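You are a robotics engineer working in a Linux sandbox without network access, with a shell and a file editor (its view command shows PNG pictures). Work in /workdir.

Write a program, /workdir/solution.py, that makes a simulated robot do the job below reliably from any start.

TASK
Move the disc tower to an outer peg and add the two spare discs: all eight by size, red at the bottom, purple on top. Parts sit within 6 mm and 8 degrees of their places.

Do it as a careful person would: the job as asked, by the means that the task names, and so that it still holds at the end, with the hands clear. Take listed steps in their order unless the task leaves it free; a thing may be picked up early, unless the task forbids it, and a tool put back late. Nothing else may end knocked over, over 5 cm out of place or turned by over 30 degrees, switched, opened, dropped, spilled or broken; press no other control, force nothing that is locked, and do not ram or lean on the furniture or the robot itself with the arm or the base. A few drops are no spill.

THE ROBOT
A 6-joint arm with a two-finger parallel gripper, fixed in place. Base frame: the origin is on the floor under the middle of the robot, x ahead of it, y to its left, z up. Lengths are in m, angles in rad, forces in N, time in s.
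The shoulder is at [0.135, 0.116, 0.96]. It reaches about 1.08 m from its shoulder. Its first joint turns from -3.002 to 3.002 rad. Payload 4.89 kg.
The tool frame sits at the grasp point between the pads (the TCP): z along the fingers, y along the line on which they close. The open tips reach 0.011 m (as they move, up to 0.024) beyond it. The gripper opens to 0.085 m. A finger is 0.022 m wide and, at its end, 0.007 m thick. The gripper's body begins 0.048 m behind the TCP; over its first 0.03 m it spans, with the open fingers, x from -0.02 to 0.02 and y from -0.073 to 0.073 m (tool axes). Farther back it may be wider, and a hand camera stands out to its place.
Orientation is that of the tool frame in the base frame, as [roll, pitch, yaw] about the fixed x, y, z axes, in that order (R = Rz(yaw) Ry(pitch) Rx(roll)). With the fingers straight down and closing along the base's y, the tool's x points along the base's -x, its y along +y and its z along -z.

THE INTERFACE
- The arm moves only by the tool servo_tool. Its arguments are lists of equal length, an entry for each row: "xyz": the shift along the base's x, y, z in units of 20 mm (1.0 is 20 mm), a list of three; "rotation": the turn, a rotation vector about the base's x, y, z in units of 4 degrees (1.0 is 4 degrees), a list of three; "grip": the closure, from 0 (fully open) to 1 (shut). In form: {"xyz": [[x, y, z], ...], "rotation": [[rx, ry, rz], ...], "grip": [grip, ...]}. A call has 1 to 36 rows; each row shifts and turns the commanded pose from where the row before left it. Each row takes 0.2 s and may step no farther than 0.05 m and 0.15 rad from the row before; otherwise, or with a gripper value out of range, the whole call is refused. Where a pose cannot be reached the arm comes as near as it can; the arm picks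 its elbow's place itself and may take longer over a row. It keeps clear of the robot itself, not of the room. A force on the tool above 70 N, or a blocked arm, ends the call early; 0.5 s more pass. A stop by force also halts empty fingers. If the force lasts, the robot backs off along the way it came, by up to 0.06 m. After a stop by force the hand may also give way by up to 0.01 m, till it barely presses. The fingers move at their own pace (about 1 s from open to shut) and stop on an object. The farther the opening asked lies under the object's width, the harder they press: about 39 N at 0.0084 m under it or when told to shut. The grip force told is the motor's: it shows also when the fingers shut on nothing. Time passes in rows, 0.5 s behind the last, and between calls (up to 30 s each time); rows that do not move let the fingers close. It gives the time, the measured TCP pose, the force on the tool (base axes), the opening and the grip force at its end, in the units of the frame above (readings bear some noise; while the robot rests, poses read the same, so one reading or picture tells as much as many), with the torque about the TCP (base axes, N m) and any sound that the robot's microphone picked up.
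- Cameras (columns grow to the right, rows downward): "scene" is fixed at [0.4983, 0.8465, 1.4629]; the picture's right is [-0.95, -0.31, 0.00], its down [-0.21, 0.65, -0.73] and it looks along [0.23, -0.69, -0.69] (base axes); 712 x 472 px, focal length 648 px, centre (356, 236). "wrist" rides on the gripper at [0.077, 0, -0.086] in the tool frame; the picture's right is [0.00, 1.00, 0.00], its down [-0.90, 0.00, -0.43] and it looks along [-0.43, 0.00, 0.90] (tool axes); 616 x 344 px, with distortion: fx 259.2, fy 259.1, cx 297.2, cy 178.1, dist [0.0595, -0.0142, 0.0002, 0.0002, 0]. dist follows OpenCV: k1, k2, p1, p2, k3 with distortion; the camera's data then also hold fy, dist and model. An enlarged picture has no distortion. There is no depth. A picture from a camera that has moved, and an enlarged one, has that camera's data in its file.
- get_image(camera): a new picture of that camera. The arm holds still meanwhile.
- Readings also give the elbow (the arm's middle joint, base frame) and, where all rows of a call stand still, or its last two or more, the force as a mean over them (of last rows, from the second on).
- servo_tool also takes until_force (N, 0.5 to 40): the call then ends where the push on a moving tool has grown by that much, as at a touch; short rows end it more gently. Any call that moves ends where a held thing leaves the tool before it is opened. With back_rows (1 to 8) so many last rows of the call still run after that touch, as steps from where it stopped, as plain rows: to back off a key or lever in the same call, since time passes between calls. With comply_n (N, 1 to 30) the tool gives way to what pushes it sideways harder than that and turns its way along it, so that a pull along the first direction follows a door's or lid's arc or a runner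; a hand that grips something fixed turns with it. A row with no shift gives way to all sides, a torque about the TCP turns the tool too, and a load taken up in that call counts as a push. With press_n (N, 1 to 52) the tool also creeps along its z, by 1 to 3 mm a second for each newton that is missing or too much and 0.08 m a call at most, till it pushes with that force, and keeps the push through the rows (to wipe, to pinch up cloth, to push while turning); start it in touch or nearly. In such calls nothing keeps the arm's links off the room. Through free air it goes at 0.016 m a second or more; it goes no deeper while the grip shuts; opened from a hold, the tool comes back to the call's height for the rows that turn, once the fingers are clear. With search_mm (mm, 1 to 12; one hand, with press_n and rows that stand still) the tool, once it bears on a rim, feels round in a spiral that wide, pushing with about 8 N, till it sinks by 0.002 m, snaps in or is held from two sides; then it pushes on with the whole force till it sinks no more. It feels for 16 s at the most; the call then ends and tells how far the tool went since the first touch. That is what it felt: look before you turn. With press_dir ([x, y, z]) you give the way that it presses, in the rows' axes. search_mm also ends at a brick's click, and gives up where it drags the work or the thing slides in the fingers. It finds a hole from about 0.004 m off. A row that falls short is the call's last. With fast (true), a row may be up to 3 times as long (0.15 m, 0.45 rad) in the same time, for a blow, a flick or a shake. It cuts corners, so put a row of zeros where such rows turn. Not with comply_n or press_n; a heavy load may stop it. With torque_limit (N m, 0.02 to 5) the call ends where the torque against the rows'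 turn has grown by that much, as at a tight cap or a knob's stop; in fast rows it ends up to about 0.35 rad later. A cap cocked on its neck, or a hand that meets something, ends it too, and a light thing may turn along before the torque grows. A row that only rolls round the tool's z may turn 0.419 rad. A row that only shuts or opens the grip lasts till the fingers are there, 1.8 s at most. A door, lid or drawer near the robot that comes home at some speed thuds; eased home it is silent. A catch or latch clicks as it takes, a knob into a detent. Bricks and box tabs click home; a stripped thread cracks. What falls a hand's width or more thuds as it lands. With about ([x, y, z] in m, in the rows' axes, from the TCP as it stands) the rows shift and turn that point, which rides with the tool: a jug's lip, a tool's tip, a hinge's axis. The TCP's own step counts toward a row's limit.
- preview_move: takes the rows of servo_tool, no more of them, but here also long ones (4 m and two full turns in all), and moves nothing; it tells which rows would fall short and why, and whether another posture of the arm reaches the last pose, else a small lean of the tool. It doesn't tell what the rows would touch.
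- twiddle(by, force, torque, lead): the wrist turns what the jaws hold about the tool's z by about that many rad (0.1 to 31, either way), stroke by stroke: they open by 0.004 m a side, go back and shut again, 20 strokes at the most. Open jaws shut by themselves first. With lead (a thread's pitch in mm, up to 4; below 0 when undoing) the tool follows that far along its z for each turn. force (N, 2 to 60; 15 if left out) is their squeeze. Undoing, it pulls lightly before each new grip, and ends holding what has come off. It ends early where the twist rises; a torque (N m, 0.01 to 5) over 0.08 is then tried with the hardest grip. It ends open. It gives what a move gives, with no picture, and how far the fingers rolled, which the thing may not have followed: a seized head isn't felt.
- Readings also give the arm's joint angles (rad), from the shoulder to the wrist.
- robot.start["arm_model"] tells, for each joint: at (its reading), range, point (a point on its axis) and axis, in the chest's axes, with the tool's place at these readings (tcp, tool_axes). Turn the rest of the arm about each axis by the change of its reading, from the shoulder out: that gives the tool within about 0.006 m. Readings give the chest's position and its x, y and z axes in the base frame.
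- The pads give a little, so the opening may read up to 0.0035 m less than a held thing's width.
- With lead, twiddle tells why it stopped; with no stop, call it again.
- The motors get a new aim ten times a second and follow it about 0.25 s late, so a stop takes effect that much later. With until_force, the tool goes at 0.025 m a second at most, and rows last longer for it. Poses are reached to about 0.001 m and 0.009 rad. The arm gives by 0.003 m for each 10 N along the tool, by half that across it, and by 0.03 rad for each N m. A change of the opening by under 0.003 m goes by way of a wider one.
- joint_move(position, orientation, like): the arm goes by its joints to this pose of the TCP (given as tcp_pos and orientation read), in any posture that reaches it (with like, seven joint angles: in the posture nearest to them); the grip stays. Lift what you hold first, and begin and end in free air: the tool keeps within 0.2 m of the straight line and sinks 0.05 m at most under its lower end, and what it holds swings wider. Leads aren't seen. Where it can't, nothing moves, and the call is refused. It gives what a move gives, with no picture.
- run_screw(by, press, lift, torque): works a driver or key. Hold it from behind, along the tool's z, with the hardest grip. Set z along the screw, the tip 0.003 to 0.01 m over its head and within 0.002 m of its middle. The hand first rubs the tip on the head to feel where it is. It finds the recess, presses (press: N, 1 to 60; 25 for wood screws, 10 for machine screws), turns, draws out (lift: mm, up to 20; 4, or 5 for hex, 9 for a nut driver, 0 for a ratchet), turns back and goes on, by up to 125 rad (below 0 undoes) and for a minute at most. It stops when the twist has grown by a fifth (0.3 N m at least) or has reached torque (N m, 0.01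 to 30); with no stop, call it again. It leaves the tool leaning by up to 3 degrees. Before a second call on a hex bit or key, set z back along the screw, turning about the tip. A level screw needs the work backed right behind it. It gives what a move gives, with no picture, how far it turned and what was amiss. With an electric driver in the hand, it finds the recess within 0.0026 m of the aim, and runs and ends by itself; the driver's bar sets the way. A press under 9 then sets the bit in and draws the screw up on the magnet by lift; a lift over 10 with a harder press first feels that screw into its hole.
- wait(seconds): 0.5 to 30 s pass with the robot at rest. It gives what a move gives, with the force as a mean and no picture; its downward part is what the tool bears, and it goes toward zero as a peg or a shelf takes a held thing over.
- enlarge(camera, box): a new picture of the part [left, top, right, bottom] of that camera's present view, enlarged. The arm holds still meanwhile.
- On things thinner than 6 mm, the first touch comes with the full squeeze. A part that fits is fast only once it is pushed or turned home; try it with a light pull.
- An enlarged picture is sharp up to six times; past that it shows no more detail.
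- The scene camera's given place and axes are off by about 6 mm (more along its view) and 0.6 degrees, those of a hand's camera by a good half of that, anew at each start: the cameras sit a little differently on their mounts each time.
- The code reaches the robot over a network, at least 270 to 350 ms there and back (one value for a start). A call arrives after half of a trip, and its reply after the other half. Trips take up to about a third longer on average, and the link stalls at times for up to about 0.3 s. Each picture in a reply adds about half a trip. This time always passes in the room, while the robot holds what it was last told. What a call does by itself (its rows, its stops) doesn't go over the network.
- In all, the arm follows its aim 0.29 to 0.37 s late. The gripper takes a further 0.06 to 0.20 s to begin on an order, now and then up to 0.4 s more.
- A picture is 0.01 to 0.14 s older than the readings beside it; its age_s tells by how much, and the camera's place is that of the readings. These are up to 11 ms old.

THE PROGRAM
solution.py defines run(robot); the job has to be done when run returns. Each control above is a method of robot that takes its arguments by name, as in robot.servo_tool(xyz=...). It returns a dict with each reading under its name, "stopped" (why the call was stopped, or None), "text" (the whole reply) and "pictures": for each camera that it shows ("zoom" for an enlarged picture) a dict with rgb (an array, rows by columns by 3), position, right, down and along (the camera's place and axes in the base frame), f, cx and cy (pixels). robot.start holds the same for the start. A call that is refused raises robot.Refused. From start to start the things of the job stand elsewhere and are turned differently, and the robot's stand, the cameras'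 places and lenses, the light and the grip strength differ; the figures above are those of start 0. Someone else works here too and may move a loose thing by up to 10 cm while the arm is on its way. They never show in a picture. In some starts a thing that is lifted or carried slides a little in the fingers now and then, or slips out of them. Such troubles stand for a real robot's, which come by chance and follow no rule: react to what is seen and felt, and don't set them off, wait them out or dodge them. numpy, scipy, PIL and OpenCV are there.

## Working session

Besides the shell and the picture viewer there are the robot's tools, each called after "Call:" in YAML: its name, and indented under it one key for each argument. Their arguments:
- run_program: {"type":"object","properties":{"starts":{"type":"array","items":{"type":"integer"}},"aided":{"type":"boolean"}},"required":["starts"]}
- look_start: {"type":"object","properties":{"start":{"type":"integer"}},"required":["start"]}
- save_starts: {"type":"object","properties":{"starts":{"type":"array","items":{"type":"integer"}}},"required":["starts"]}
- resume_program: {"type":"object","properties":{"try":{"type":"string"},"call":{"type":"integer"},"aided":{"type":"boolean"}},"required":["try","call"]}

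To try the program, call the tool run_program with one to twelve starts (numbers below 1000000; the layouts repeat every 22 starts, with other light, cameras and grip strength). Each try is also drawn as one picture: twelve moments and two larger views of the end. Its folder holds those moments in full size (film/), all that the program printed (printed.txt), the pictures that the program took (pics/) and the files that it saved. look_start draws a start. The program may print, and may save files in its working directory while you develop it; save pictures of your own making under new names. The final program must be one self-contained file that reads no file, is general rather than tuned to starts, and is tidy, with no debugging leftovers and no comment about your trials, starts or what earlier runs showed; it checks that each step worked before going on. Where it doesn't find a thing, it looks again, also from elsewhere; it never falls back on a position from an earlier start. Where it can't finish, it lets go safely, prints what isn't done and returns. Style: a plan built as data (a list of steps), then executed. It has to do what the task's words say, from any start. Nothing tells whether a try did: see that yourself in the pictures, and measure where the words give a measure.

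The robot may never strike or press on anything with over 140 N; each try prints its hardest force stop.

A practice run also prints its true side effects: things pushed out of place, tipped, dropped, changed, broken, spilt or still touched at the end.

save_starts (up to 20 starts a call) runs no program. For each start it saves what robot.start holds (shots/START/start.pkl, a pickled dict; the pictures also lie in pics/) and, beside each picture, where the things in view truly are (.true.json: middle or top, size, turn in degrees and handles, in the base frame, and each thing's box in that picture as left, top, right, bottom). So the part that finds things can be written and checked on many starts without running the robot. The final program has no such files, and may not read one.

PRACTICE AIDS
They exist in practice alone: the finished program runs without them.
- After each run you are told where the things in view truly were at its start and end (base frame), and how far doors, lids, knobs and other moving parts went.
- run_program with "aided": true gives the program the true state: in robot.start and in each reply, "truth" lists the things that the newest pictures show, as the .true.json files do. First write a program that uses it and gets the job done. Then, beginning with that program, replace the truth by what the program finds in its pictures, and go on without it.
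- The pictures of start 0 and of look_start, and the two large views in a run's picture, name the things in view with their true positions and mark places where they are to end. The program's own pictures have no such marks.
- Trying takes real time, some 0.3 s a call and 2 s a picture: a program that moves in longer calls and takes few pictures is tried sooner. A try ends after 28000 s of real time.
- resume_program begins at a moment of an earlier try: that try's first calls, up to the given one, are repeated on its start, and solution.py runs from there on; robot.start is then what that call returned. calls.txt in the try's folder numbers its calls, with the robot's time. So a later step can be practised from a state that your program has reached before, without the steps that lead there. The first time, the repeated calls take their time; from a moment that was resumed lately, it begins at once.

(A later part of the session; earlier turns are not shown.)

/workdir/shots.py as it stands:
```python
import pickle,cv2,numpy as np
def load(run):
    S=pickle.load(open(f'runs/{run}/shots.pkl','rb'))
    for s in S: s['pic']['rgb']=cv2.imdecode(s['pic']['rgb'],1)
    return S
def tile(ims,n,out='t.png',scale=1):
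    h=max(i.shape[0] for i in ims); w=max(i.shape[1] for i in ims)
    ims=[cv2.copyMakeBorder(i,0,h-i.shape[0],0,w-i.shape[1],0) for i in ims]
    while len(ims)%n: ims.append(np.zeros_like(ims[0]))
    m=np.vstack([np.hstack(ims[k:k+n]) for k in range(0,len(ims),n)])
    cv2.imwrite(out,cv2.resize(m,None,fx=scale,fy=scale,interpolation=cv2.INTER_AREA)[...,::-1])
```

Call:
run_program:
  starts: [3,13,14,5,7,18]
  aided: true

```text
start 3: the program ran to its end; ended at 190 s after 93 calls; force stops 0; side effects: none; picture: runs/010_start3/film.png
truly, at the start (base frame, m): wooden peg board middle [0.697, 0.508, 0.852], turned -48.0 degrees; red disc middle [0.508, 0.563, 0.788], turned -20.0 degrees; blue disc middle [0.697, 0.508, 0.8], turned -46.0 degrees; orange disc middle [0.697, 0.509, 0.815], turned -29.0 degrees; large green disc middle [0.697, 0.508, 0.831], turned -12.0 degrees; yellow disc middle [0.698, 0.508, 0.846], turned 5.0 degrees; pink disc middle [0.696, 0.508, 0.861], turned 22.0 degrees; small green disc middle [0.698, 0.509, 0.876], turned 39.0 degrees; purple disc middle [0.794, 0.409, 0.788], turned 93.0 degrees
truly, at the end (base frame, m): wooden peg board middle [0.697, 0.509, 0.852], turned -48.0 degrees; red disc middle [0.508, 0.563, 0.788], turned -20.0 degrees; blue disc middle [0.697, 0.508, 0.8], turned -46.0 degrees; orange disc middle [0.516, 0.488, 0.788], turned -15.0 degrees; large green disc middle [0.666, 0.419, 0.788], turned -3.0 degrees; yellow disc middle [0.576, 0.588, 0.788], turned -37.0 degrees; pink disc middle [0.577, 0.509, 0.788], turned -7.0 degrees; small green disc middle [0.626, 0.478, 0.788], turned 42.0 degrees; purple disc middle [0.794, 0.409, 0.788], turned 93.0 degrees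; terminal cover middle [0.626, 0.792, 0.816], turned to -0.0 degrees (shut 0.0, open 85.0); red stop button middle [0.57, 0.887, 0.869], slid to 0.0 (shut 0.0, open 0.004)
truly, parts that move: terminal cover turns from 0 (shut) to 85 (open) degrees: -0 at the start, -0 to -0 on the way, -0 at the end; red stop button slides from 0 (shut) to 4 (open) mm: 0 at the start, 0 to 0 on the way, 0 at the end
no grasp blue [0.697 0.508 0.8  ]

start 13: the program ran to its end; ended at 213 s after 101 calls; force stops 0; side effects: none; picture: runs/010_start13/film.png
truly, at the start (base frame, m): wooden peg board middle [0.738, 0.499, 0.852], turned -148.0 degrees; red disc middle [0.526, 0.507, 0.788], turned -135.0 degrees; blue disc middle [0.737, 0.499, 0.8], turned -145.0 degrees; orange disc middle [0.739, 0.498, 0.815], turned -128.0 degrees; large green disc middle [0.738, 0.499, 0.831], turned -111.0 degrees; yellow disc middle [0.738, 0.498, 0.846], turned -94.0 degrees; pink disc middle [0.738, 0.499, 0.861], turned -77.0 degrees; small green disc middle [0.738, 0.498, 0.876], turned -60.0 degrees; purple disc middle [0.859, 0.427, 0.788], turned -101.0 degrees
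truly, at the end (base frame, m): wooden peg board middle [0.737, 0.501, 0.852], turned -148.0 degrees; red disc middle [0.526, 0.507, 0.788], turned -135.0 degrees; blue disc middle [0.736, 0.502, 0.8], turned -145.0 degrees; orange disc middle [0.578, 0.568, 0.788], turned 128.0 degrees; large green disc middle [0.697, 0.568, 0.788], turned 106.0 degrees; yellow disc middle [0.597, 0.459, 0.788], turned 177.0 degrees; pink disc middle [0.637, 0.549, 0.788], turned -141.0 degrees; small green disc middle [0.788, 0.418, 0.788], turned -134.0 degrees; purple disc middle [0.859, 0.427, 0.788], turned -101.0 degrees; terminal cover middle [0.697, 0.721, 0.816], turned to -0.0 degrees (shut 0.0, open 85.0); red stop button middle [0.641, 0.816, 0.869], slid to 0.0 (shut 0.0, open 0.004); power unit middle [0.713, 0.804, 0.818], turned -45.0 degrees; black capacitor middle [0.726, 0.879, 0.863], turned -45.0 degrees; small grey parts bag middle [0.623, 0.921, 0.785]; servo plug middle [0.621, 0.948, 0.821], turned 37.0 degrees; servo drive middle [0.59, 0.988, 0.819], turned -53.0 degrees
truly, parts that move: terminal cover turns from 0 (shut) to 85 (open) degrees: -0 at the start, -0 to -0 on the way, -0 at the end; red stop button slides from 0 (shut) to 4 (open) mm: 0 at the start, 0 to 0 on the way, 0 at the end
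189.3 INHAND gripped orange [-1.3  2.8 -0.3] 1 0.0523
193.0 INHAND lifted orange [-1.5  2.6  0.7] 6 0.052
197.5 INHAND held orange [ 2.5  1.4 -0.1] 6 0.052
no grasp blue [0.736 0.502 0.8  ]

start 14: the program ran to its end; ended at 207 s after 89 calls; force stops 0; side effects: none; picture: runs/010_start14/film.png
truly, at the start (base frame, m): wooden peg board middle [0.79, 0.414, 0.852], turned 33.0 degrees; red disc middle [0.539, 0.486, 0.788], turned -95.0 degrees; blue disc middle [0.79, 0.414, 0.8], turned 35.0 degrees; orange disc middle [0.789, 0.414, 0.815], turned 52.0 degrees; large green disc middle [0.79, 0.414, 0.831], turned 69.0 degrees; yellow disc middle [0.79, 0.415, 0.846], turned 86.0 degrees; pink disc middle [0.79, 0.413, 0.861], turned 103.0 degrees; small green disc middle [0.79, 0.415, 0.876], turned 120.0 degrees; purple disc middle [0.87, 0.22, 0.788], turned 7.0 degrees
truly, at the end (base frame, m): wooden peg board middle [0.79, 0.414, 0.852], turned 33.0 degrees; red disc middle [0.539, 0.486, 0.788], turned -95.0 degrees; blue disc middle [0.79, 0.414, 0.8], turned 35.0 degrees; orange disc middle [0.781, 0.283, 0.788], turned 120.0 degrees; large green disc middle [0.669, 0.454, 0.788], turned 157.0 degrees; yellow disc middle [0.88, 0.353, 0.788], turned -178.0 degrees; pink disc middle [0.832, 0.323, 0.788], turned -176.0 degrees; small green disc middle [0.73, 0.483, 0.788], turned -165.0 degrees; purple disc middle [0.87, 0.22, 0.788], turned 7.0 degrees; mains cord middle [1.021, 0.497, 0.783]; terminal cover middle [0.697, 0.651, 0.816], turned to -0.0 degrees (shut 0.0, open 85.0)
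truly, parts that move: terminal cover turns from 0 (shut) to 85 (open) degrees: -0 at the start, -0 to -0 on the way, -0 at the end; red stop button slides from 0 (shut) to 4 (open) mm: 0 at the start, 0 to 0 on the way, 0 at the end
no grasp blue [0.79  0.414 0.8  ]

start 5: the program ran to its end; ended at 186 s after 95 calls; force stops 0; side effects: none; picture: runs/010_start5/film.png
truly, at the start (base frame, m): wooden peg board middle [0.596, 0.468, 0.852], turned 148.0 degrees; red disc middle [0.392, 0.555, 0.788], turned -118.0 degrees; blue disc middle [0.595, 0.468, 0.8], turned 151.0 degrees; orange disc middle [0.596, 0.467, 0.815], turned 168.0 degrees; large green disc middle [0.595, 0.468, 0.831], turned -175.0 degrees; yellow disc middle [0.595, 0.468, 0.846], turned -158.0 degrees; pink disc middle [0.596, 0.468, 0.861], turned -141.0 degrees; small green disc middle [0.595, 0.467, 0.876], turned -124.0 degrees; purple disc middle [0.78, 0.332, 0.788], turned -75.0 degrees
truly, at the end (base frame, m): wooden peg board middle [0.596, 0.468, 0.852], turned 148.0 degrees; red disc middle [0.392, 0.555, 0.788], turned -118.0 degrees; blue disc middle [0.595, 0.468, 0.8], turned 151.0 degrees; orange disc middle [0.676, 0.336, 0.788], turned 169.0 degrees; large green disc middle [0.527, 0.418, 0.788], turned 166.0 degrees; yellow disc middle [0.725, 0.379, 0.788], turned 179.0 degrees; pink disc middle [0.457, 0.498, 0.788], turned -170.0 degrees; small green disc middle [0.477, 0.559, 0.788], turned -126.0 degrees; purple disc middle [0.78, 0.332, 0.788], turned -75.0 degrees; mains cord middle [0.915, 0.603, 0.783]
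truly, parts that move: terminal cover turns from 0 (shut) to 85 (open) degrees: -0 at the start, -0 to -0 on the way, -0 at the end; red stop button slides from 0 (shut) to 4 (open) mm: 0 at the start, 0 to 0 on the way, 0 at the end
32.3 INHAND held small green [-1.9 -1.8  2.3] 10 0.0332
no grasp blue [0.595 0.468 0.8  ]

start 7: the program ran to its end; ended at 205 s after 97 calls; force stops 0; side effects: none; picture: runs/010_start7/film.png
truly, at the start (base frame, m): wooden peg board middle [0.807, 0.324, 0.852], turned -125.0 degrees; red disc middle [0.606, 0.458, 0.788], turned 123.0 degrees; blue disc middle [0.807, 0.324, 0.8], turned -123.0 degrees; orange disc middle [0.808, 0.324, 0.815], turned -106.0 degrees; large green disc middle [0.807, 0.324, 0.831], turned -89.0 degrees; yellow disc middle [0.807, 0.324, 0.846], turned -72.0 degrees; pink disc middle [0.807, 0.325, 0.861], turned -55.0 degrees; small green disc middle [0.808, 0.324, 0.876], turned -38.0 degrees; purple disc middle [0.731, 0.183, 0.788], turned 129.0 degrees
truly, at the end (base frame, m): wooden peg board middle [0.807, 0.324, 0.852], turned -125.0 degrees; red disc middle [0.606, 0.458, 0.788], turned 123.0 degrees; blue disc middle [0.807, 0.324, 0.8], turned -123.0 degrees; orange disc middle [0.677, 0.264, 0.788], turned -35.0 degrees; large green disc middle [0.677, 0.405, 0.788], turned -17.0 degrees; yellow disc middle [0.697, 0.324, 0.788], turned -20.0 degrees; pink disc middle [0.767, 0.424, 0.788], turned -4.0 degrees; small green disc middle [0.738, 0.373, 0.788], turned 10.0 degrees; purple disc middle [0.731, 0.183, 0.788], turned 129.0 degrees; terminal cover middle [0.697, 0.65, 0.816], turned to -0.0 degrees (shut 0.0, open 85.0)
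truly, parts that move: terminal cover turns from 0 (shut) to 85 (open) degrees: -0 at the start, -0 to -0 on the way, -0 at the end; red stop button slides from 0 (shut) to 4 (open) mm: 0 at the start, 0 to 0 on the way, 0 at the end
no grasp blue [0.807 0.324 0.8  ]

start 18: the program ran to its end; ended at 198 s after 93 calls; force stops 0; side effects: none; picture: runs/010_start18/film.png
truly, at the start (base frame, m): wooden peg board middle [0.734, 0.374, 0.852], turned -9.0 degrees; red disc middle [0.615, 0.514, 0.788], turned 43.0 degrees; blue disc middle [0.734, 0.374, 0.8], turned -7.0 degrees; orange disc middle [0.733, 0.375, 0.815], turned 10.0 degrees; large green disc middle [0.734, 0.374, 0.831], turned 27.0 degrees; yellow disc middle [0.734, 0.374, 0.846], turned 44.0 degrees; pink disc middle [0.733, 0.374, 0.861], turned 61.0 degrees; small green disc middle [0.734, 0.374, 0.876], turned 78.0 degrees; purple disc middle [0.84, 0.276, 0.788], turned 155.0 degrees
truly, at the end (base frame, m): wooden peg board middle [0.734, 0.374, 0.852], turned -9.0 degrees; red disc middle [0.615, 0.514, 0.788], turned 43.0 degrees; blue disc middle [0.734, 0.374, 0.8], turned -7.0 degrees; orange disc middle [0.764, 0.465, 0.788], turned -74.0 degrees; large green disc middle [0.705, 0.295, 0.788], turned -5.0 degrees; yellow disc middle [0.603, 0.434, 0.788], turned -16.0 degrees; pink disc middle [0.765, 0.293, 0.788], turned 45.0 degrees; small green disc middle [0.694, 0.484, 0.788], turned 24.0 degrees; purple disc middle [0.84, 0.276, 0.788], turned 155.0 degrees; terminal cover middle [0.697, 0.65, 0.816], turned to -0.0 degrees (shut 0.0, open 85.0); red stop button middle [0.641, 0.745, 0.869], slid to 0.0 (shut 0.0, open 0.004); power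 unit middle [0.713, 0.733, 0.818], turned -45.0 degrees; mains cord middle [1.021, 0.497, 0.783]
truly, parts that move: terminal cover turns from 0 (shut) to 85 (open) degrees: -0 at the start, -0 to -0 on the way, -0 at the end; red stop button slides from 0 (shut) to 4 (open) mm: 0 at the start, 0 to 0 on the way, 0 at the end
no grasp blue [0.734 0.374 0.8  ]
```

```bash
cd /workdir && for s in 13 5 3; do echo == $s; grep -E "inhand|settle|grip|down" runs/010_start$s/log.txt | cut -c1-110; done | head -150
```

```text
== 13
28 down err [-0.5 -0.4 -0.5] F [0.0, 0.2, -0.3] w 0.0474 0.1 None []
29 grip 0.0341 33.8 [-0.9, -0.5, 0.3]
29 inhand small green [ 0.5 -0.5 -0.1] 0 0.0341
32 inhand small green [ 0.8 -0.7  0.1] 0 0.0341
36 inhand small green [-0.5 -0.8  0.6] 0 0.0341
47 grip 0.0476 0.1 [0.5, 0.9, -0.1]
61 down err [ 2.3  2.3 -0.2] F [0.6, 0.7, 0.1] w 0.0516 0.0 None []
62 settle [ 0.1 -0.   0.5] [-0.4, 0.0, 0.1]
64 settle [0.1 0.1 0.5] [-0.5, 0.3, 0.1]
65 settle [ 0.   0.3 -0.7] [-1.2, -0.6, -1.2]
66 settle [ 0.1 -1.   0.5] [0.1, 1.1, 1.0]
67 settle [ 0.1 -0.9  0.5] [-0.1, -0.3, 0.1]
68 settle [ 0.   0.1 -0.5] [-0.3, -0.8, 0.3]
71 grip 0.0389 33.1 [-0.5, 0.2, 0.3]
71 inhand pink [-0.  -0.1  0.5] 0 0.0389
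74 inhand pink [-0.3  0.2  1.1] 0 0.0389
77 inhand pink [-0.1  0.8  0.6] 0 0.0389
88 grip 0.0523 0.1 [-0.2, 1.0, -0.8]
102 down err [-0.3  0.6 -1.5] F [0.5, -0.6, 0.6] w 0.0562 0.0 None []
103 settle [-0.1 -0.5 -0.5] [-0.1, 0.7, -0.4]
104 settle [ 0.8 -0.5  0.2] [-0.9, 0.4, 0.2]
106 grip 0.044 33.9 [-0.1, 0.4, -0.1]
106 inhand yellow [-0.8  1.5 -0.3] 0 0.044
110 inhand yellow [ 0.   1.4 -0.1] 0 0.044
114 inhand yellow [ 0.4  0.3 -0.3] 1 0.044
125 grip 0.0562 0.0 [0.1, -0.1, 1.0]
140 down err [-0.8  0.4 -1.2] F [0.1, -0.2, -0.1] w 0.0613 0.0 None []
141 settle [-1.   0.4 -0.1] [-0.3, 0.0, 0.0]
143 grip 0.0484 33.6 [-0.5, -0.4, 0.6]
143 inhand large green [-0.9  0.7  0.9] 0 0.0484
147 inhand large green [-0.4  1.1  0.1] 0 0.0484
152 inhand large green [ 1.3 -0.2  0.5] 0 0.0484
164 grip 0.0613 0.1 [0.3, -0.5, -0.1]
181 down err [-1.   0.9  1.6] F [0.0, -0.4, -0.4] w 0.0649 0.2 None []
182 settle [-0.   1.1 -0.3] [0.7, 0.0, 0.4]
183 settle [ 0.1 -0.6 -0.6] [0.5, 0.1, -0.4]
184 settle [ 0.1 -0.5 -0.7] [-0.6, -0.1, 0.2]
186 settle [-0.  -0.1  0.6] [0.5, 0.2, -0.5]
187 settle [ 0.1 -0.5 -0.4] [0.1, -0.4, -1.0]
189 grip 0.0523 32.5 [1.5, -0.3, -0.6]
189 inhand orange [-1.3  2.8 -0.3] 1 0.0523
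193 inhand orange [-1.5  2.6  0.7] 6 0.052
198 inhand orange [ 2.5  1.4 -0.1] 6 0.052
209 grip 0.0658 0.0 [0.5, 0.8, -0.4]
== 5
25 down err [-0.4  0.9 -0.5] F [-0.6, 1.1, 0.2] w 0.0469 0.0 None []
27 grip 0.0335 34.8 [-0.2, -0.1, 0.1]
27 inhand small green [-0.6 -0.8  0.8] 1 0.0335
29 inhand small green [-1.1 -0.6  0.7] 1 0.0335
32 inhand small green [-1.9 -1.8  2.3] 10 0.0332
43 grip 0.0467 0.1 [0.3, 0.5, 0.3]
56 down err [-0.  -1.5  0.5] F [0.1, 0.0, 0.1] w 0.0517 0.0 None []
57 settle [0.3 0.7 0.7] [-0.5, -0.7, -0.5]
58 settle [-0.1  0.6 -0.6] [-0.4, -0.6, -0.6]
59 settle [-0.  -0.3 -0.6] [-0.9, 0.1, -0.4]
60 settle [ 1.  -0.4  0.8] [-0.2, -0.1, 0.3]
62 settle [-0.  -0.4 -0.5] [0.3, -0.5, -0.4]
63 grip 0.0382 34.7 [0.9, 0.9, 0.5]
63 inhand pink [-0.1  0.3  0.3] 0 0.0382
66 inhand pink [0.3 0.2 0.6] 0 0.0382
69 inhand pink [ 0.4 -0.1  0.7] 0 0.0382
80 grip 0.0521 0.1 [0.2, 0.3, 0.2]
93 down err [0.2 0.5 0.6] F [0.0, -0.6, -0.1] w 0.056 0.1 None []
94 settle [ 0.4 -0.5 -0.1] [0.1, 0.7, -0.4]
96 grip 0.0436 34.1 [0.2, -0.4, -0.4]
96 inhand yellow [-0.4 -0.5  0.2] 0 0.0436
100 inhand yellow [-0.9 -0.8  0.5] 1 0.0432
103 inhand yellow [-1.2 -0.8  0.5] 1 0.0432
114 grip 0.0568 0.1 [0.8, -0.5, 0.6]
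127 down err [-0.   1.4 -0.5] F [0.3, 0.1, -0.4] w 0.0608 0.0 None []
128 settle [-0.1  0.  -0.3] [0.1, -0.2, -0.2]
130 grip 0.0488 34.2 [-0.6, 0.3, 1.4]
130 inhand large green [ 0.1 -0.1  0.6] 0 0.0488
134 inhand large green [ 0.1 -0.2  0.3] 0 0.0488
136 inhand large green [-0.9 -0.3 -0. ] 0 0.0488
147 grip 0.0613 0.1 [0.3, -0.1, 0.4]
160 down err [-1.2  1.   1. ] F [-1.0, -0.3, 0.3] w 0.0653 0.0 None []
161 settle [ 0.1  0.  -0. ] [-1.0, 0.2, -0.4]
163 grip 0.0532 34.1 [1.1, 0.7, 0.2]
163 inhand orange [-1.  -1.  -0.3] 0 0.0532
167 inhand orange [-0.8 -0.7  0.2] 0 0.0532
170 inhand orange [-0.7 -0.7 -0.2] 0 0.0532
182 grip 0.0654 0.2 [0.5, 0.5, -0.6]
== 3
28 down err [-1.4 -1.   1.8] F [0.5, 0.1, 0.1] w 0.0471 0.2 None []
29 settle [ 0.2  0.4 -0.2] [0.0, -0.4, 0.2]
30 grip 0.0342 44.4 [0.1, -0.1, 0.2]
30 inhand small green [-0.2  0.5 -0.3] 0 0.0342
33 inhand small green [0.7 0.7 0. ] 0 0.0342
35 inhand small green [0.1 0.5 0.4] 0 0.0342
47 grip 0.0468 0.0 [0.5, 0.0, -0.6]
59 down err [1.1 0.5 0.9] F [-0.1, -0.2, -0.5] w 0.0516 0.1 None []
60 settle [-0.1 -0.1  0.9] [-0.6, -0.4, 0.3]
61 settle [-0.2 -0.2 -0.4] [-0.6, -0.6, 0.1]
64 grip 0.0383 42.8 [0.3, -0.5, -0.4]
64 inhand pink [0.1 0.3 0.1] 0 0.0383
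66 inhand pink [0.5 0.3 0.7] 0 0.0383
70 inhand pink [0.7 0.5 0.5] 0 0.0383
81 grip 0.052 0.1 [-0.2, 0.0, -0.3]
93 down err [ 0.1  1.3 -0.4] F [0.4, -0.1, 0.3] w 0.0557 0.0 None []
94 settle [-0.8 -0.7 -0.4] [0.0, -0.5, -0.1]
97 grip 0.0442 43.3 [0.1, -0.1, 0.4]
97 inhand yellow [1.8 1.5 0.4] 0 0.0442
100 inhand yellow [1.8 0.9 0.3] 0 0.0442
103 inhand yellow [ 1.1  0.2 -0.4] 0 0.0442
115 grip 0.0562 0.0 [0.1, 0.7, 0.4]
130 down err [-1.2 -0.5  0.3] F [-0.3, -0.5, -0.4] w 0.0604 0.0 None []
131 settle [-0.9  0.4  0.1] [-0.4, 0.5, 0.9]
134 grip 0.0487 43.5 [0.4, -0.6, 0.9]
134 inhand large green [-0.1 -0.2  0.4] 0 0.0487
137 inhand large green [-0.1  0.3 -0.5] 0 0.0487
139 inhand large green [ 0.1  0.3 -0.7] 0 0.0487
151 grip 0.0612 0.1 [-0.2, 0.7, 0.3]
164 down err [-1.1 -1.1  1.1] F [-0.7, 1.2, 0.0] w 0.0652 0.1 None []
165 settle [ 0.2 -0.3 -0. ] [-0.1, -0.3, -0.8]
168 grip 0.0534 43.4 [0.0, 0.4, -0.7]
168 inhand orange [-0.2  0.3 -0.5] 0 0.0534
171 inhand orange [-0.5  0.4  0.4] 0 0.0534
175 inhand orange [-0.2 -0.2 -0.2] 0 0.0534
186 grip 0.0658 0.0 [-0.1, -1.0, -0.9]
```

```bash
cd /workdir && cat > t2.py <<'E'
from shots import *
import glob
runs=sorted(r.split('/')[1] for r in glob.glob('runs/*/shots.pkl'))
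print(runs)
ims=[]
for r in ['010_start3','010_start5','010_start7','010_start13','010_start14','010_start18']:
    S=load(r)
    ims+=[S[1]['pic']['rgb'],S[4]['pic']['rgb'],[s for s in S if s['tag']=='held orange'][0]['pic']['rgb']]
tile(ims,3,scale=1)
E
python t2.py
```

```text
['007_start0', '007_start13', '007_start14', '007_start3', '008_start8', '009_start8', '010_start13', '010_start14', '010_start18', '010_start3', '010_start5', '010_start7']
```

View /workdir/t.png

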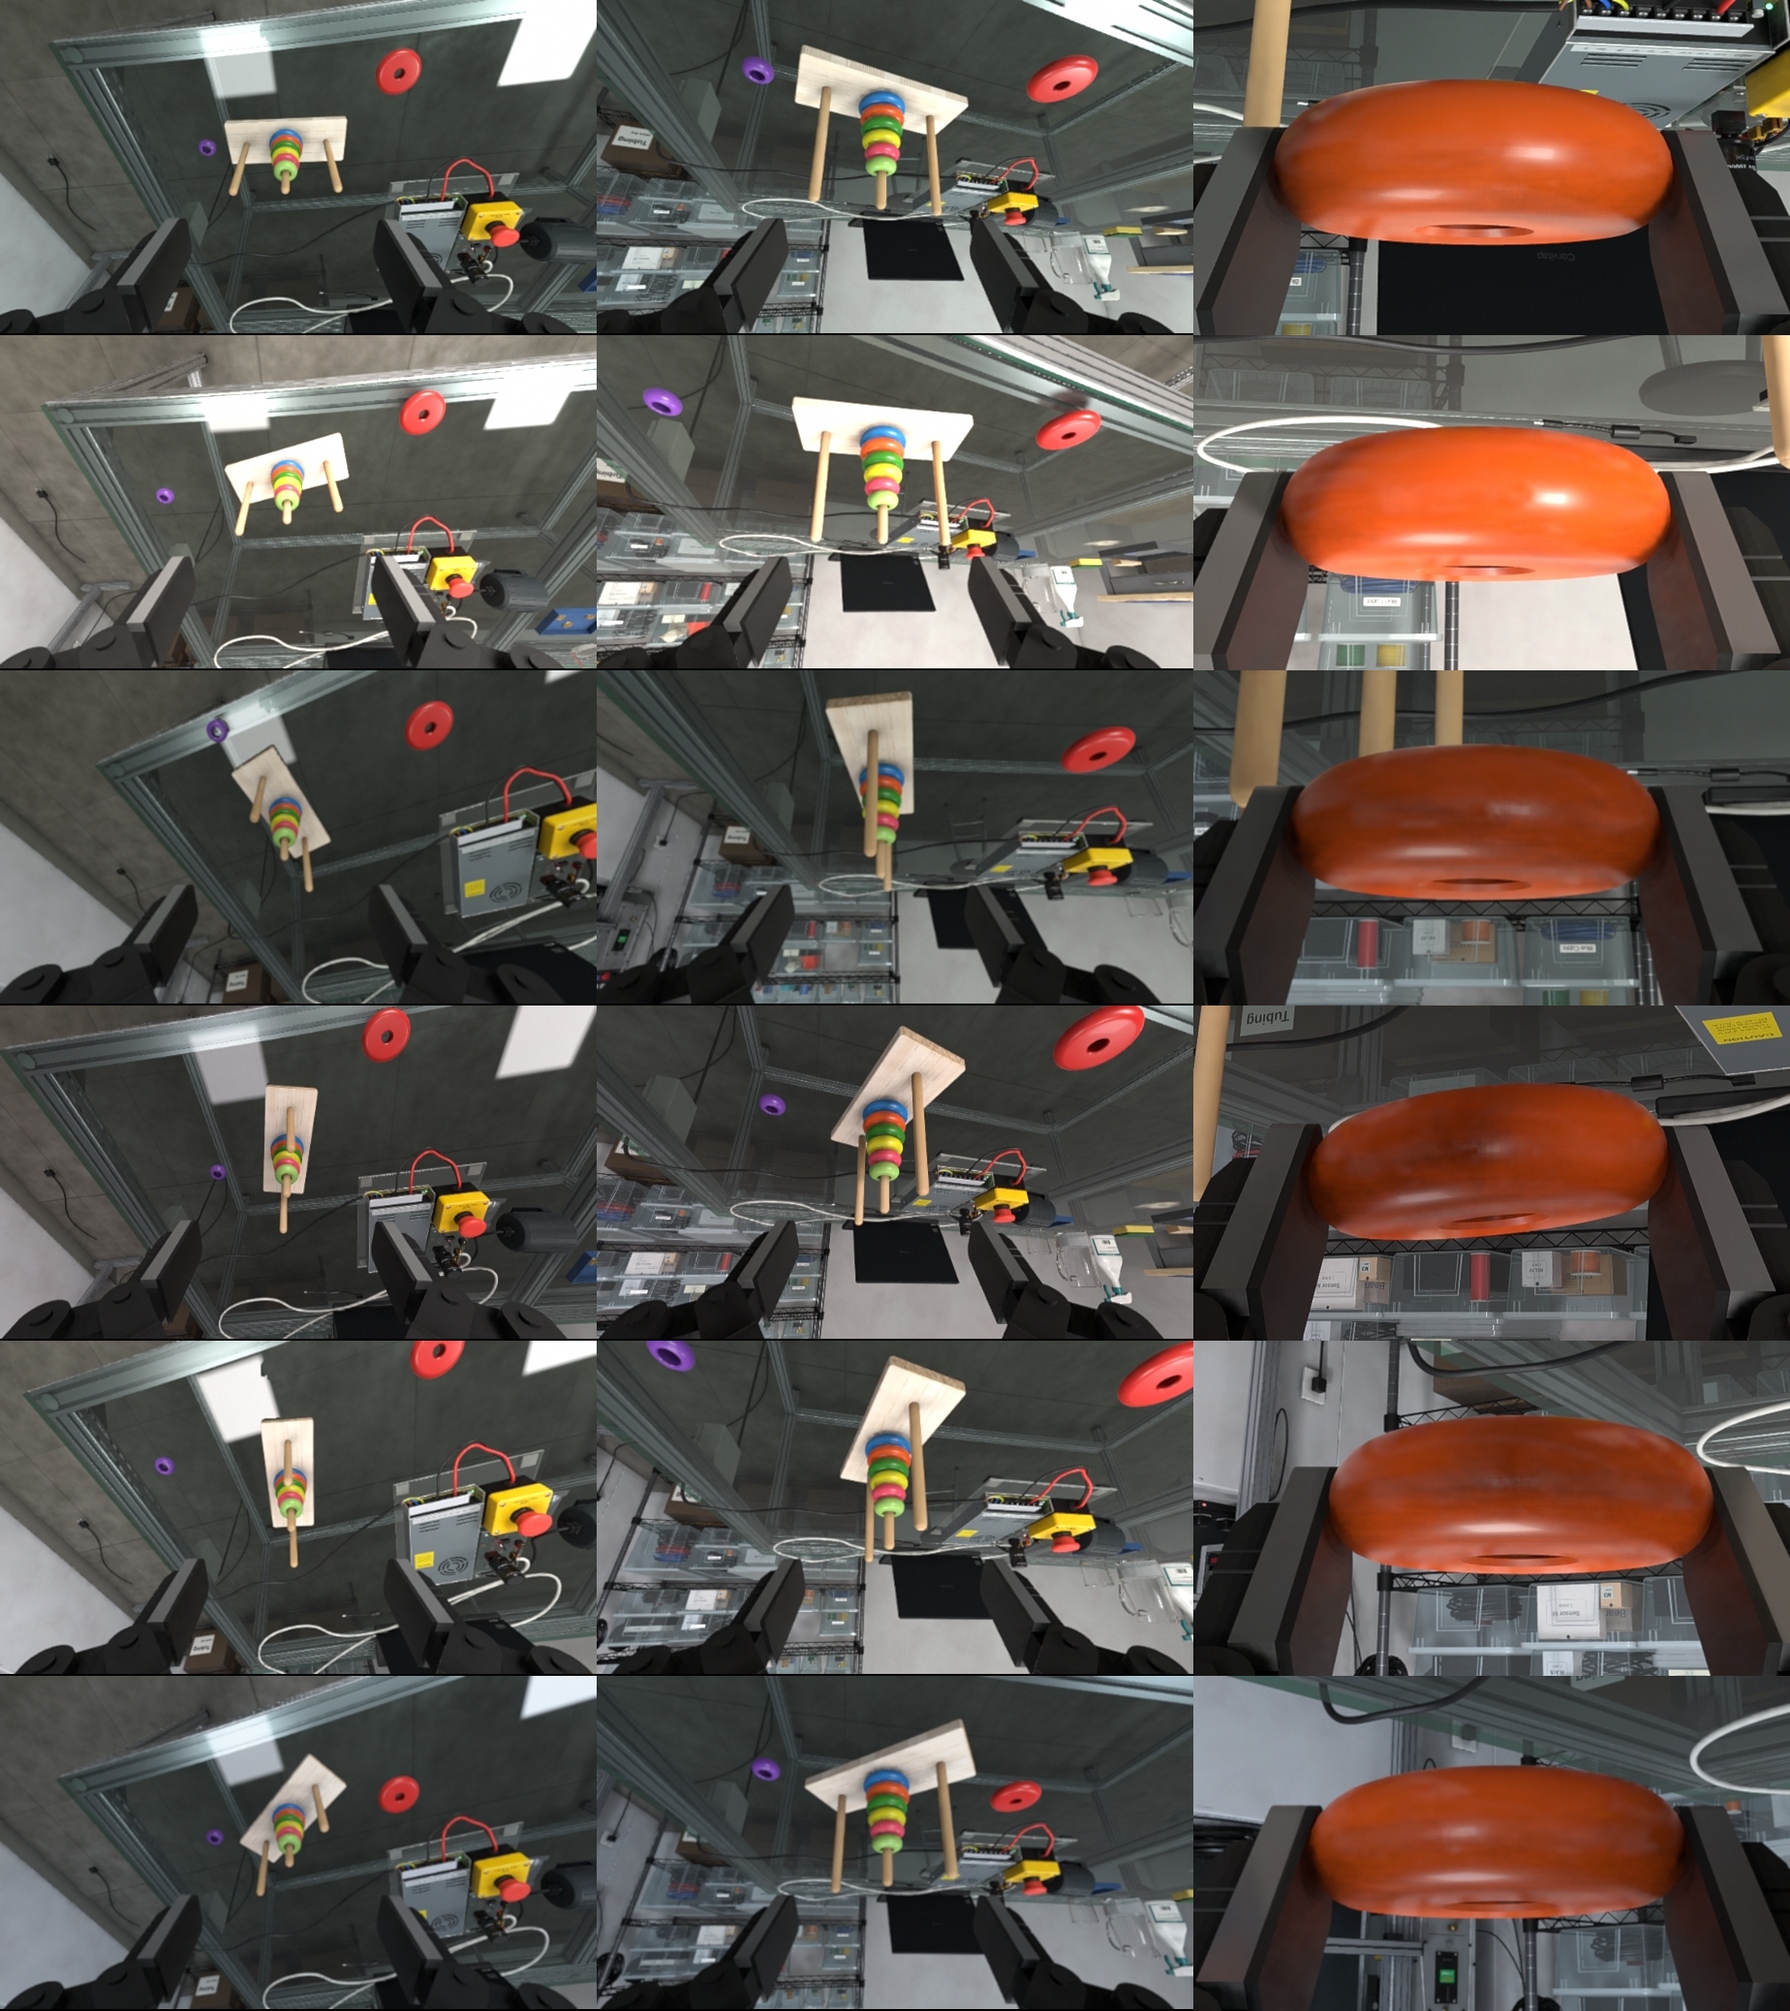

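```bash
cd /workdir && cat > t3.py <<'E'
from shots import *
import json,glob
NAMES=['red','blue','orange','large green','yellow','pink','small green','purple']
RAD=[(.063-.00465*i)/2 for i in range(8)]
def proj(c,P):
    q=(P-c['position'])@np.array([c['right'],c['down'],c['along']]).T; x=q[...,:2]/q[...,2:]
    if 'dist' in c:
        r=(x*x).sum(-1,keepdims=True); x=x*(1+c['dist'][0]*r+c['dist'][1]*r*r)
    return x*c['f']+[c['cx'],c['cy']]
def gain(rgb):
    f=rgb.reshape(-1,3).astype('f4'); m=f.max(1); k=(m>40)&(m<235)&((m-f.min(1))<.22*m)
    g=np.median(f[k]/f[k].mean(1,keepdims=True),0); return g
for i in range(22):
    s=pickle.load(open(f'shots/{i}/start.pkl','rb'))
    print(i,*[(k,p['rgb'].shape[:2],round(p['f']),p.get('model'),None if 'dist' not in p else p['dist'][:2],gain(p['rgb']).round(3),int(np.median(p['rgb']))) for k,p in s['pictures'].items()])
for r in ['007_start0','010_start3','010_start5','010_start7','010_start13','010_start14','010_start18']:
    S=load(r); print(r,[gain(s['pic']['rgb']).round(2).tolist() for s in S[1:30:6]])
E
python t3.py
```

```text
0 ('scene', (472, 712), 648, None, None, array([1.066, 1.02 , 0.904], dtype=float32), 59) ('wrist', (344, 616), 259, 'radial', array([ 0.0595, -0.0142]), array([1.064, 1.027, 0.908], dtype=float32), 64)
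1 ('scene', (472, 712), 648, None, None, array([1.078, 1.037, 0.884], dtype=float32), 88) ('wrist', (344, 616), 259, 'radial', array([ 0.0595, -0.0142]), array([1.076, 1.02 , 0.883], dtype=float32), 76)
2 ('scene', (472, 712), 648, None, None, array([1.023, 1.033, 0.929], dtype=float32), 90) ('wrist', (344, 616), 259, 'radial', array([ 0.0595, -0.0142]), array([1.054, 1.016, 0.917], dtype=float32), 84)
3 ('scene', (472, 712), 647, None, None, array([1.022, 1.028, 0.954], dtype=float32), 75) ('wrist', (344, 616), 259, 'radial', array([ 0.0595, -0.0142]), array([1.017, 1.034, 0.951], dtype=float32), 96)
4 ('scene', (472, 712), 648, None, None, array([1.   , 1.039, 0.945], dtype=float32), 75) ('wrist', (344, 616), 259, 'radial', array([ 0.0595, -0.0142]), array([1.023, 1.029, 0.93 ], dtype=float32), 59)
5 ('scene', (472, 712), 648, None, None, array([0.995, 1.024, 0.968], dtype=float32), 75) ('wrist', (344, 616), 259, 'radial', array([ 0.0595, -0.0142]), array([1.061, 1.017, 0.925], dtype=float32), 110)
6 ('scene', (472, 712), 648, None, None, array([0.989, 1.039, 0.958], dtype=float32), 81) ('wrist', (344, 616), 259, 'radial', array([ 0.0595, -0.0142]), array([1.05 , 1.023, 0.928], dtype=float32), 78)
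7 ('scene', (472, 712), 648, None, None, array([1.082, 1.018, 0.906], dtype=float32), 72) ('wrist', (344, 616), 259, 'radial', array([ 0.0595, -0.0142]), array([1.032, 1.029, 0.94 ], dtype=float32), 66)
8 ('scene', (472, 712), 648, None, None, array([1.068, 1.024, 0.893], dtype=float32), 67) ('wrist', (344, 616), 259, 'radial', array([ 0.0595, -0.0142]), array([1.081, 1.018, 0.903], dtype=float32), 70)
9 ('scene', (472, 712), 648, None, None, array([1.03 , 1.017, 0.936], dtype=float32), 91) ('wrist', (344, 616), 259, 'radial', array([ 0.0595, -0.0142]), array([1.058, 1.022, 0.921], dtype=float32), 80)
10 ('scene', (472, 712), 648, None, None, array([0.99 , 1.031, 0.969], dtype=float32), 72) ('wrist', (344, 616), 259, 'radial', array([ 0.0595, -0.0142]), array([1.047, 1.019, 0.934], dtype=float32), 102)
11 ('scene', (472, 712), 619, None, None, array([1.031, 1.04 , 0.922], dtype=float32), 81) ('wrist', (344, 616), 259, 'radial', array([ 0.0595, -0.0142]), array([1.074, 1.03 , 0.889], dtype=float32), 84)
12 ('scene', (472, 712), 648, None, None, array([1.03 , 1.038, 0.923], dtype=float32), 70) ('wrist', (344, 616), 259, 'radial', array([ 0.0595, -0.0142]), array([1.076, 1.021, 0.892], dtype=float32), 62)
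13 ('scene', (472, 712), 648, None, None, array([1.015, 1.021, 0.968], dtype=float32), 81) ('wrist', (344, 616), 259, 'radial', array([ 0.0595, -0.0142]), array([1.034, 1.008, 0.946], dtype=float32), 71)
14 ('scene', (472, 712), 648, None, None, array([1.049, 1.01 , 0.943], dtype=float32), 81) ('wrist', (344, 616), 259, 'radial', array([ 0.0595, -0.0142]), array([1.04 , 1.016, 0.946], dtype=float32), 86)
15 ('scene', (472, 712), 648, None, None, array([1.047, 1.04 , 0.898], dtype=float32), 81) ('wrist', (344, 616), 259, 'radial', array([ 0.0595, -0.0142]), array([1.063, 1.046, 0.883], dtype=float32), 91)
16 ('scene', (472, 712), 648, None, None, array([1.01 , 1.019, 0.957], dtype=float32), 76) ('wrist', (344, 616), 259, 'radial', array([ 0.0595, -0.0142]), array([1.043, 1.017, 0.94 ], dtype=float32), 87)
17 ('scene', (472, 712), 648, None, None, array([1.093, 1.007, 0.898], dtype=float32), 83) ('wrist', (344, 616), 259, 'radial', array([ 0.0595, -0.0142]), array([1.039, 1.038, 0.923], dtype=float32), 74)
18 ('scene', (472, 712), 648, None, None, array([1.02 , 1.005, 0.953], dtype=float32), 68) ('wrist', (344, 616), 259, 'radial', array([ 0.0595, -0.0142]), array([0.968, 1.022, 1.   ], dtype=float32), 61)
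19 ('scene', (472, 712), 648, None, None, array([1.063, 1.009, 0.908], dtype=float32), 70) ('wrist', (344, 616), 259, 'radial', array([ 0.0595, -0.0142]), array([1.058, 1.018, 0.925], dtype=float32), 72)
20 ('scene', (472, 712), 648, None, None, array([1.069, 1.028, 0.906], dtype=float32), 89) ('wrist', (344, 616), 259, 'radial', array([ 0.0595, -0.0142]), array([1.043, 1.032, 0.908], dtype=float32), 83)
21 ('scene', (472, 712), 648, None, None, array([1.02 , 1.033, 0.928], dtype=float32), 63) ('wrist', (344, 616), 259, 'radial', array([ 0.0595, -0.0142]), array([1.07 , 1.019, 0.906], dtype=float32), 62)
007_start0 [[1.0099999904632568, 1.0399999618530273, 0.949999988079071], [1.0099999904632568, 1.0399999618530273, 0.9399999976158142], [1.0099999904632568, 1.0399999618530273, 0.9399999976158142], [1.0, 1.0299999713897705, 0.9700000286102295], [0.9900000095367432, 1.0199999809265137, 0.9800000190734863]]
010_start3 [[0.9700000286102295, 1.0499999523162842, 0.9800000190734863], [0.9700000286102295, 1.0299999713897705, 1.0], [0.9700000286102295, 1.0299999713897705, 1.0], [0.9599999785423279, 1.0299999713897705, 1.0099999904632568], [0.9700000286102295, 1.0499999523162842, 0.9800000190734863]]
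010_start5 [[1.0199999809265137, 1.0199999809265137, 0.9399999976158142], [1.0299999713897705, 1.0099999904632568, 0.9599999785423279], [1.0299999713897705, 1.0099999904632568, 0.9700000286102295], [1.0099999904632568, 1.0199999809265137, 0.9700000286102295], [1.0199999809265137, 1.0099999904632568, 0.9700000286102295]]
010_start7 [[0.9800000190734863, 1.0399999618530273, 0.9599999785423279], [0.9800000190734863, 1.0099999904632568, 1.0099999904632568], [0.9800000190734863, 1.0099999904632568, 1.0099999904632568], [0.9700000286102295, 1.0199999809265137, 1.0099999904632568], [0.9800000190734863, 1.0399999618530273, 0.9800000190734863]]
010_start13 [[1.0099999904632568, 1.0199999809265137, 0.9700000286102295], [1.0199999809265137, 1.0, 0.9900000095367432], [1.0199999809265137, 1.0, 0.9800000190734863], [1.0099999904632568, 1.0, 0.9900000095367432], [1.0099999904632568, 1.0099999904632568, 0.9800000190734863]]
010_start14 [[0.9900000095367432, 1.0299999713897705, 0.9700000286102295], [0.9800000190734863, 1.0099999904632568, 1.0099999904632568], [0.9900000095367432, 1.0, 1.0099999904632568], [0.9800000190734863, 1.0099999904632568, 1.0], [0.9900000095367432, 1.0299999713897705, 0.9800000190734863]]
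010_start18 [[0.949999988079071, 1.0299999713897705, 1.0099999904632568], [0.9599999785423279, 1.0099999904632568, 1.0299999713897705], [0.9599999785423279, 1.0099999904632568, 1.0299999713897705], [0.949999988079071, 1.0099999904632568, 1.0399999618530273], [0.949999988079071, 1.0199999809265137, 1.0299999713897705]]
```

```bash
cd /workdir && cat > t4.py <<'E'
from shots import *
import json,glob
NAMES=['red','blue','orange','large green','yellow','pink','small green','purple']
RAD=[(.063-.00465*i)/2 for i in range(8)];H=.0153
def proj(c,P):
    q=(P-c['position'])@np.array([c['right'],c['down'],c['along']]).T; x=q[...,:2]/q[...,2:]
    if 'dist' in c:
        r=(x*x).sum(-1,keepdims=True); x=x*(1+c['dist'][0]*r+c['dist'][1]*r*r)
    return x*c['f']+[c['cx'],c['cy']]
def labels(c,T):
    L=np.full(c['rgb'].shape[:2],-1,'i4'); items=[]
    t=np.arange(24)*np.pi/12; ring=np.c_[np.cos(t),np.sin(t),0*t]
    if 'wooden peg board' in T:
        b=T['wooden peg board']; y=np.radians(b['yaw']); e=np.array([np.cos(y),np.sin(y),0]); n=np.array([-e[1],e[0],0]); C=np.r_[b['centre'][:2],.792]
        items.append((0,8,np.array([C+e*a*.1+n*k*.039 for a in(-1,1) for k in(-1,1)])))
        for k in(-1,0,1):
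            for z in np.arange(0,.13,.005): items.append((.795+z,9,np.vstack([C+e*k*.0685+ring*.0054+[0,0,z+d] for d in(0,.005)])))
    for i,nm in enumerate(NAMES):
        if nm+' disc' in T:
            C=np.array(T[nm+' disc']['centre'])
            items.append((C[2]+.007,i,np.vstack([C+ring*(RAD[i]-H/2+H/2*np.cos(a))+[0,0,H/2*np.sin(a)] for a in np.linspace(-1.57,1.57,7)])))
    for z,l,P in sorted(items,key=lambda x:x[0]):
        if ((P-c['position'])@c['along']).min()>.03: cv2.fillConvexPoly(L,cv2.convexHull(proj(c,P).round().astype('i4')),l)
    return L
res={k:[] for k in range(10)}
for r in ['007_start0','010_start3','010_start5','010_start7','010_start13','010_start14','010_start18','008_start8']:
    S=load(r)
    for s in S:
        if s['tag'].split()[0] not in('calib','prepick','placed'): continue
        c=s['pic']; L=labels(c,s['truth']); hsv=cv2.cvtColor(c['rgb'].astype('f4')/255,cv2.COLOR_RGB2HSV)
        for k in range(10):
            m=cv2.erode((L==k).astype('u1'),np.ones((5,5) if k!=9 else (7,7)))>0; m[215:]=0
            if m.sum()>30:
                x=hsv[m]; h=x[:,0]; h=np.where(h>320,h-360,h); res[k].append([r,s['tag'],*np.median(np.c_[h,x[:,1:]],0)])
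for k in range(10):
    print((NAMES+['plank','peg'])[k])
    for r in sorted({x[0] for x in res[k]}):
        a=np.array([x[2:] for x in res[k] if x[0]==r]); print('   ',r,len(a),'H',np.percentile(a[:,0],[10,50,90]).round(0),'S',np.percentile(a[:,1],[10,50,90]).round(2),'V',np.percentile(a[:,2],[10,50,90]).round(2))
E
python t4.py
```

```text
red
    007_start0 11 H [2. 3. 3.] S [0.7  0.75 0.77] V [0.46 0.54 0.65]
    010_start13 9 H [1. 1. 1.] S [0.66 0.74 0.75] V [0.73 0.78 0.83]
    010_start14 3 H [ 1.  1. 80.] S [0.18 0.61 0.66] V [0.36 0.98 0.99]
    010_start18 13 H [-1.  0.  1.] S [0.6  0.68 0.74] V [0.66 0.75 0.82]
    010_start3 11 H [  2.   3. 120.] S [0.09 0.62 0.76] V [0.24 0.54 0.91]
    010_start5 5 H [ 2.  3. 42.] S [0.22 0.59 0.68] V [0.59 1.   1.  ]
    010_start7 5 H [2. 2. 2.] S [0.61 0.71 0.74] V [0.66 0.71 0.75]
blue
    007_start0 26 H [207. 208. 209.] S [0.64 0.68 0.75] V [0.39 0.49 0.55]
    010_start13 9 H [210. 210. 213.] S [0.39 0.63 0.67] V [0.46 0.52 0.54]
    010_start14 9 H [209. 210. 211.] S [0.46 0.63 0.65] V [0.45 0.56 0.6 ]
    010_start18 8 H [210. 211. 211.] S [0.67 0.7  0.71] V [0.46 0.54 0.59]
    010_start3 9 H [207. 208. 208.] S [0.56 0.65 0.7 ] V [0.46 0.63 0.68]
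    010_start5 8 H [201. 206. 209.] S [0.35 0.58 0.63] V [0.71 0.88 0.96]
    010_start7 8 H [208. 208. 209.] S [0.44 0.64 0.69] V [0.41 0.46 0.49]
orange
    007_start0 23 H [16. 16. 17.] S [0.76 0.82 0.85] V [0.53 0.64 0.72]
    010_start13 13 H [13. 14. 15.] S [0.7  0.76 0.78] V [0.48 0.6  0.75]
    010_start14 13 H [14. 16. 17.] S [0.54 0.73 0.77] V [0.66 0.75 0.82]
    010_start18 14 H [13. 15. 16.] S [0.69 0.75 0.79] V [0.5  0.67 0.71]
    010_start3 12 H [14. 17. 18.] S [0.55 0.74 0.78] V [0.65 0.79 0.86]
    010_start5 13 H [17. 20. 28.] S [0.44 0.72 0.8 ] V [0.83 0.94 1.  ]
    010_start7 14 H [15. 16. 17.] S [0.33 0.66 0.79] V [0.5  0.56 0.62]
large green
    007_start0 24 H [ 76. 109. 110.] S [0.11 0.66 0.67] V [0.19 0.37 0.43]
    010_start13 13 H [ 90. 105. 111.] S [0.55 0.62 0.65] V [0.26 0.37 0.47]
    010_start14 14 H [ 91. 110. 112.] S [0.23 0.62 0.65] V [0.29 0.46 0.49]
    010_start18 10 H [108. 114. 115.] S [0.59 0.62 0.64] V [0.34 0.39 0.46]
    010_start3 10 H [102. 113. 114.] S [0.61 0.64 0.65] V [0.51 0.54 0.55]
    010_start5 11 H [ 78. 106. 110.] S [0.6  0.64 0.67] V [0.71 0.78 0.89]
    010_start7 12 H [ 88. 110. 113.] S [0.61 0.64 0.68] V [0.32 0.42 0.45]
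yellow
    007_start0 20 H [56. 56. 56.] S [0.8  0.82 0.84] V [0.59 0.63 0.71]
    010_start13 11 H [54. 55. 55.] S [0.74 0.79 0.8 ] V [0.39 0.74 0.81]
    010_start14 12 H [56. 56. 57.] S [0.75 0.78 0.79] V [0.66 0.78 0.85]
    010_start18 11 H [58. 58. 59.] S [0.68 0.77 0.79] V [0.5  0.66 0.74]
    010_start3 10 H [59. 59. 60.] S [0.74 0.79 0.81] V [0.73 0.81 0.85]
    010_start5 11 H [60. 60. 60.] S [0.51 0.63 0.75] V [1. 1. 1.]
    010_start7 10 H [58. 58. 59.] S [0.71 0.78 0.8 ] V [0.57 0.61 0.69]
pink
    007_start0 16 H [-7. -6. -5.] S [0.63 0.65 0.66] V [0.57 0.65 0.77]
    010_start13 13 H [-9. -8. -0.] S [0.61 0.64 0.65] V [0.52 0.74 0.81]
    010_start14 13 H [-9. -9. -7.] S [0.62 0.63 0.64] V [0.71 0.78 0.85]
    010_start18 10 H [-11. -11. -10.] S [0.61 0.63 0.64] V [0.54 0.66 0.74]
    010_start3 10 H [-9. -9. -4.] S [0.61 0.62 0.63] V [0.8  0.82 0.87]
    010_start5 8 H [-11.  -9.  14.] S [0.42 0.5  0.53] V [0.99 1.   1.  ]
    010_start7 10 H [-9. -8.  7.] S [0.6  0.62 0.64] V [0.63 0.68 0.73]
small green
    007_start0 20 H [83. 85. 86.] S [0.49 0.51 0.52] V [0.44 0.55 0.65]
    010_start13 9 H [83. 84. 86.] S [0.45 0.47 0.48] V [0.48 0.65 0.72]
    010_start14 7 H [86. 86. 87.] S [0.46 0.47 0.47] V [0.68 0.7  0.77]
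    010_start18 14 H [90. 91. 92.] S [0.44 0.45 0.47] V [0.53 0.64 0.7 ]
    010_start3 10 H [88. 90. 91.] S [0.46 0.47 0.48] V [0.72 0.76 0.8 ]
    010_start5 13 H [60. 66. 76.] S [0.29 0.34 0.41] V [0.99 1.   1.  ]
    010_start7 10 H [87. 88. 89.] S [0.46 0.47 0.5 ] V [0.52 0.59 0.62]
purple
    007_start0 24 H [ 80. 273. 274.] S [0.12 0.53 0.55] V [0.19 0.34 0.46]
    010_start13 11 H [ 48. 271. 272.] S [0.08 0.49 0.56] V [0.28 0.46 0.56]
    010_start14 10 H [270. 270. 271.] S [0.53 0.54 0.56] V [0.53 0.57 0.62]
    010_start18 8 H [265. 266. 266.] S [0.55 0.57 0.58] V [0.39 0.49 0.55]
    010_start3 12 H [267. 268. 268.] S [0.49 0.53 0.55] V [0.44 0.56 0.61]
    010_start5 9 H [274. 275. 275.] S [0.48 0.51 0.52] V [0.52 0.73 0.91]
    010_start7 8 H [199. 269. 270.] S [0.39 0.55 0.6 ] V [0.26 0.33 0.5 ]
plank
    007_start0 32 H [33. 34. 34.] S [0.18 0.19 0.21] V [0.65 0.75 0.86]
    010_start13 14 H [24. 25. 25.] S [0.17 0.17 0.18] V [0.77 0.84 0.89]
    010_start14 13 H [29. 30. 32.] S [0.13 0.15 0.16] V [0.84 0.91 0.96]
    010_start18 13 H [29. 30. 30.] S [0.07 0.08 0.08] V [0.75 0.82 0.85]
    010_start3 14 H [41. 41. 42.] S [0.11 0.12 0.12] V [0.84 0.89 0.95]
    010_start5 14 H [ 0. 40. 55.] S [0.   0.01 0.07] V [1. 1. 1.]
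    010_start7 14 H [36. 37. 37.] S [0.13 0.14 0.15] V [0.64 0.72 0.74]
peg
    007_start0 31 H [31. 32. 33.] S [0.42 0.44 0.47] V [0.5  0.55 0.63]
    010_start13 14 H [29. 29. 30.] S [0.38 0.4  0.42] V [0.4  0.56 0.76]
    010_start14 14 H [31. 32. 52.] S [0.22 0.41 0.43] V [0.45 0.62 0.68]
    010_start18 14 H [30. 31. 33.] S [0.37 0.39 0.4 ] V [0.42 0.5  0.61]
    010_start3 14 H [34. 36. 36.] S [0.35 0.38 0.39] V [0.59 0.75 0.81]
    010_start5 14 H [32. 56. 60.] S [0.16 0.22 0.41] V [0.89 1.   1.  ]
    010_start7 14 H [33. 34. 35.] S [0.37 0.4  0.41] V [0.43 0.52 0.61]
```

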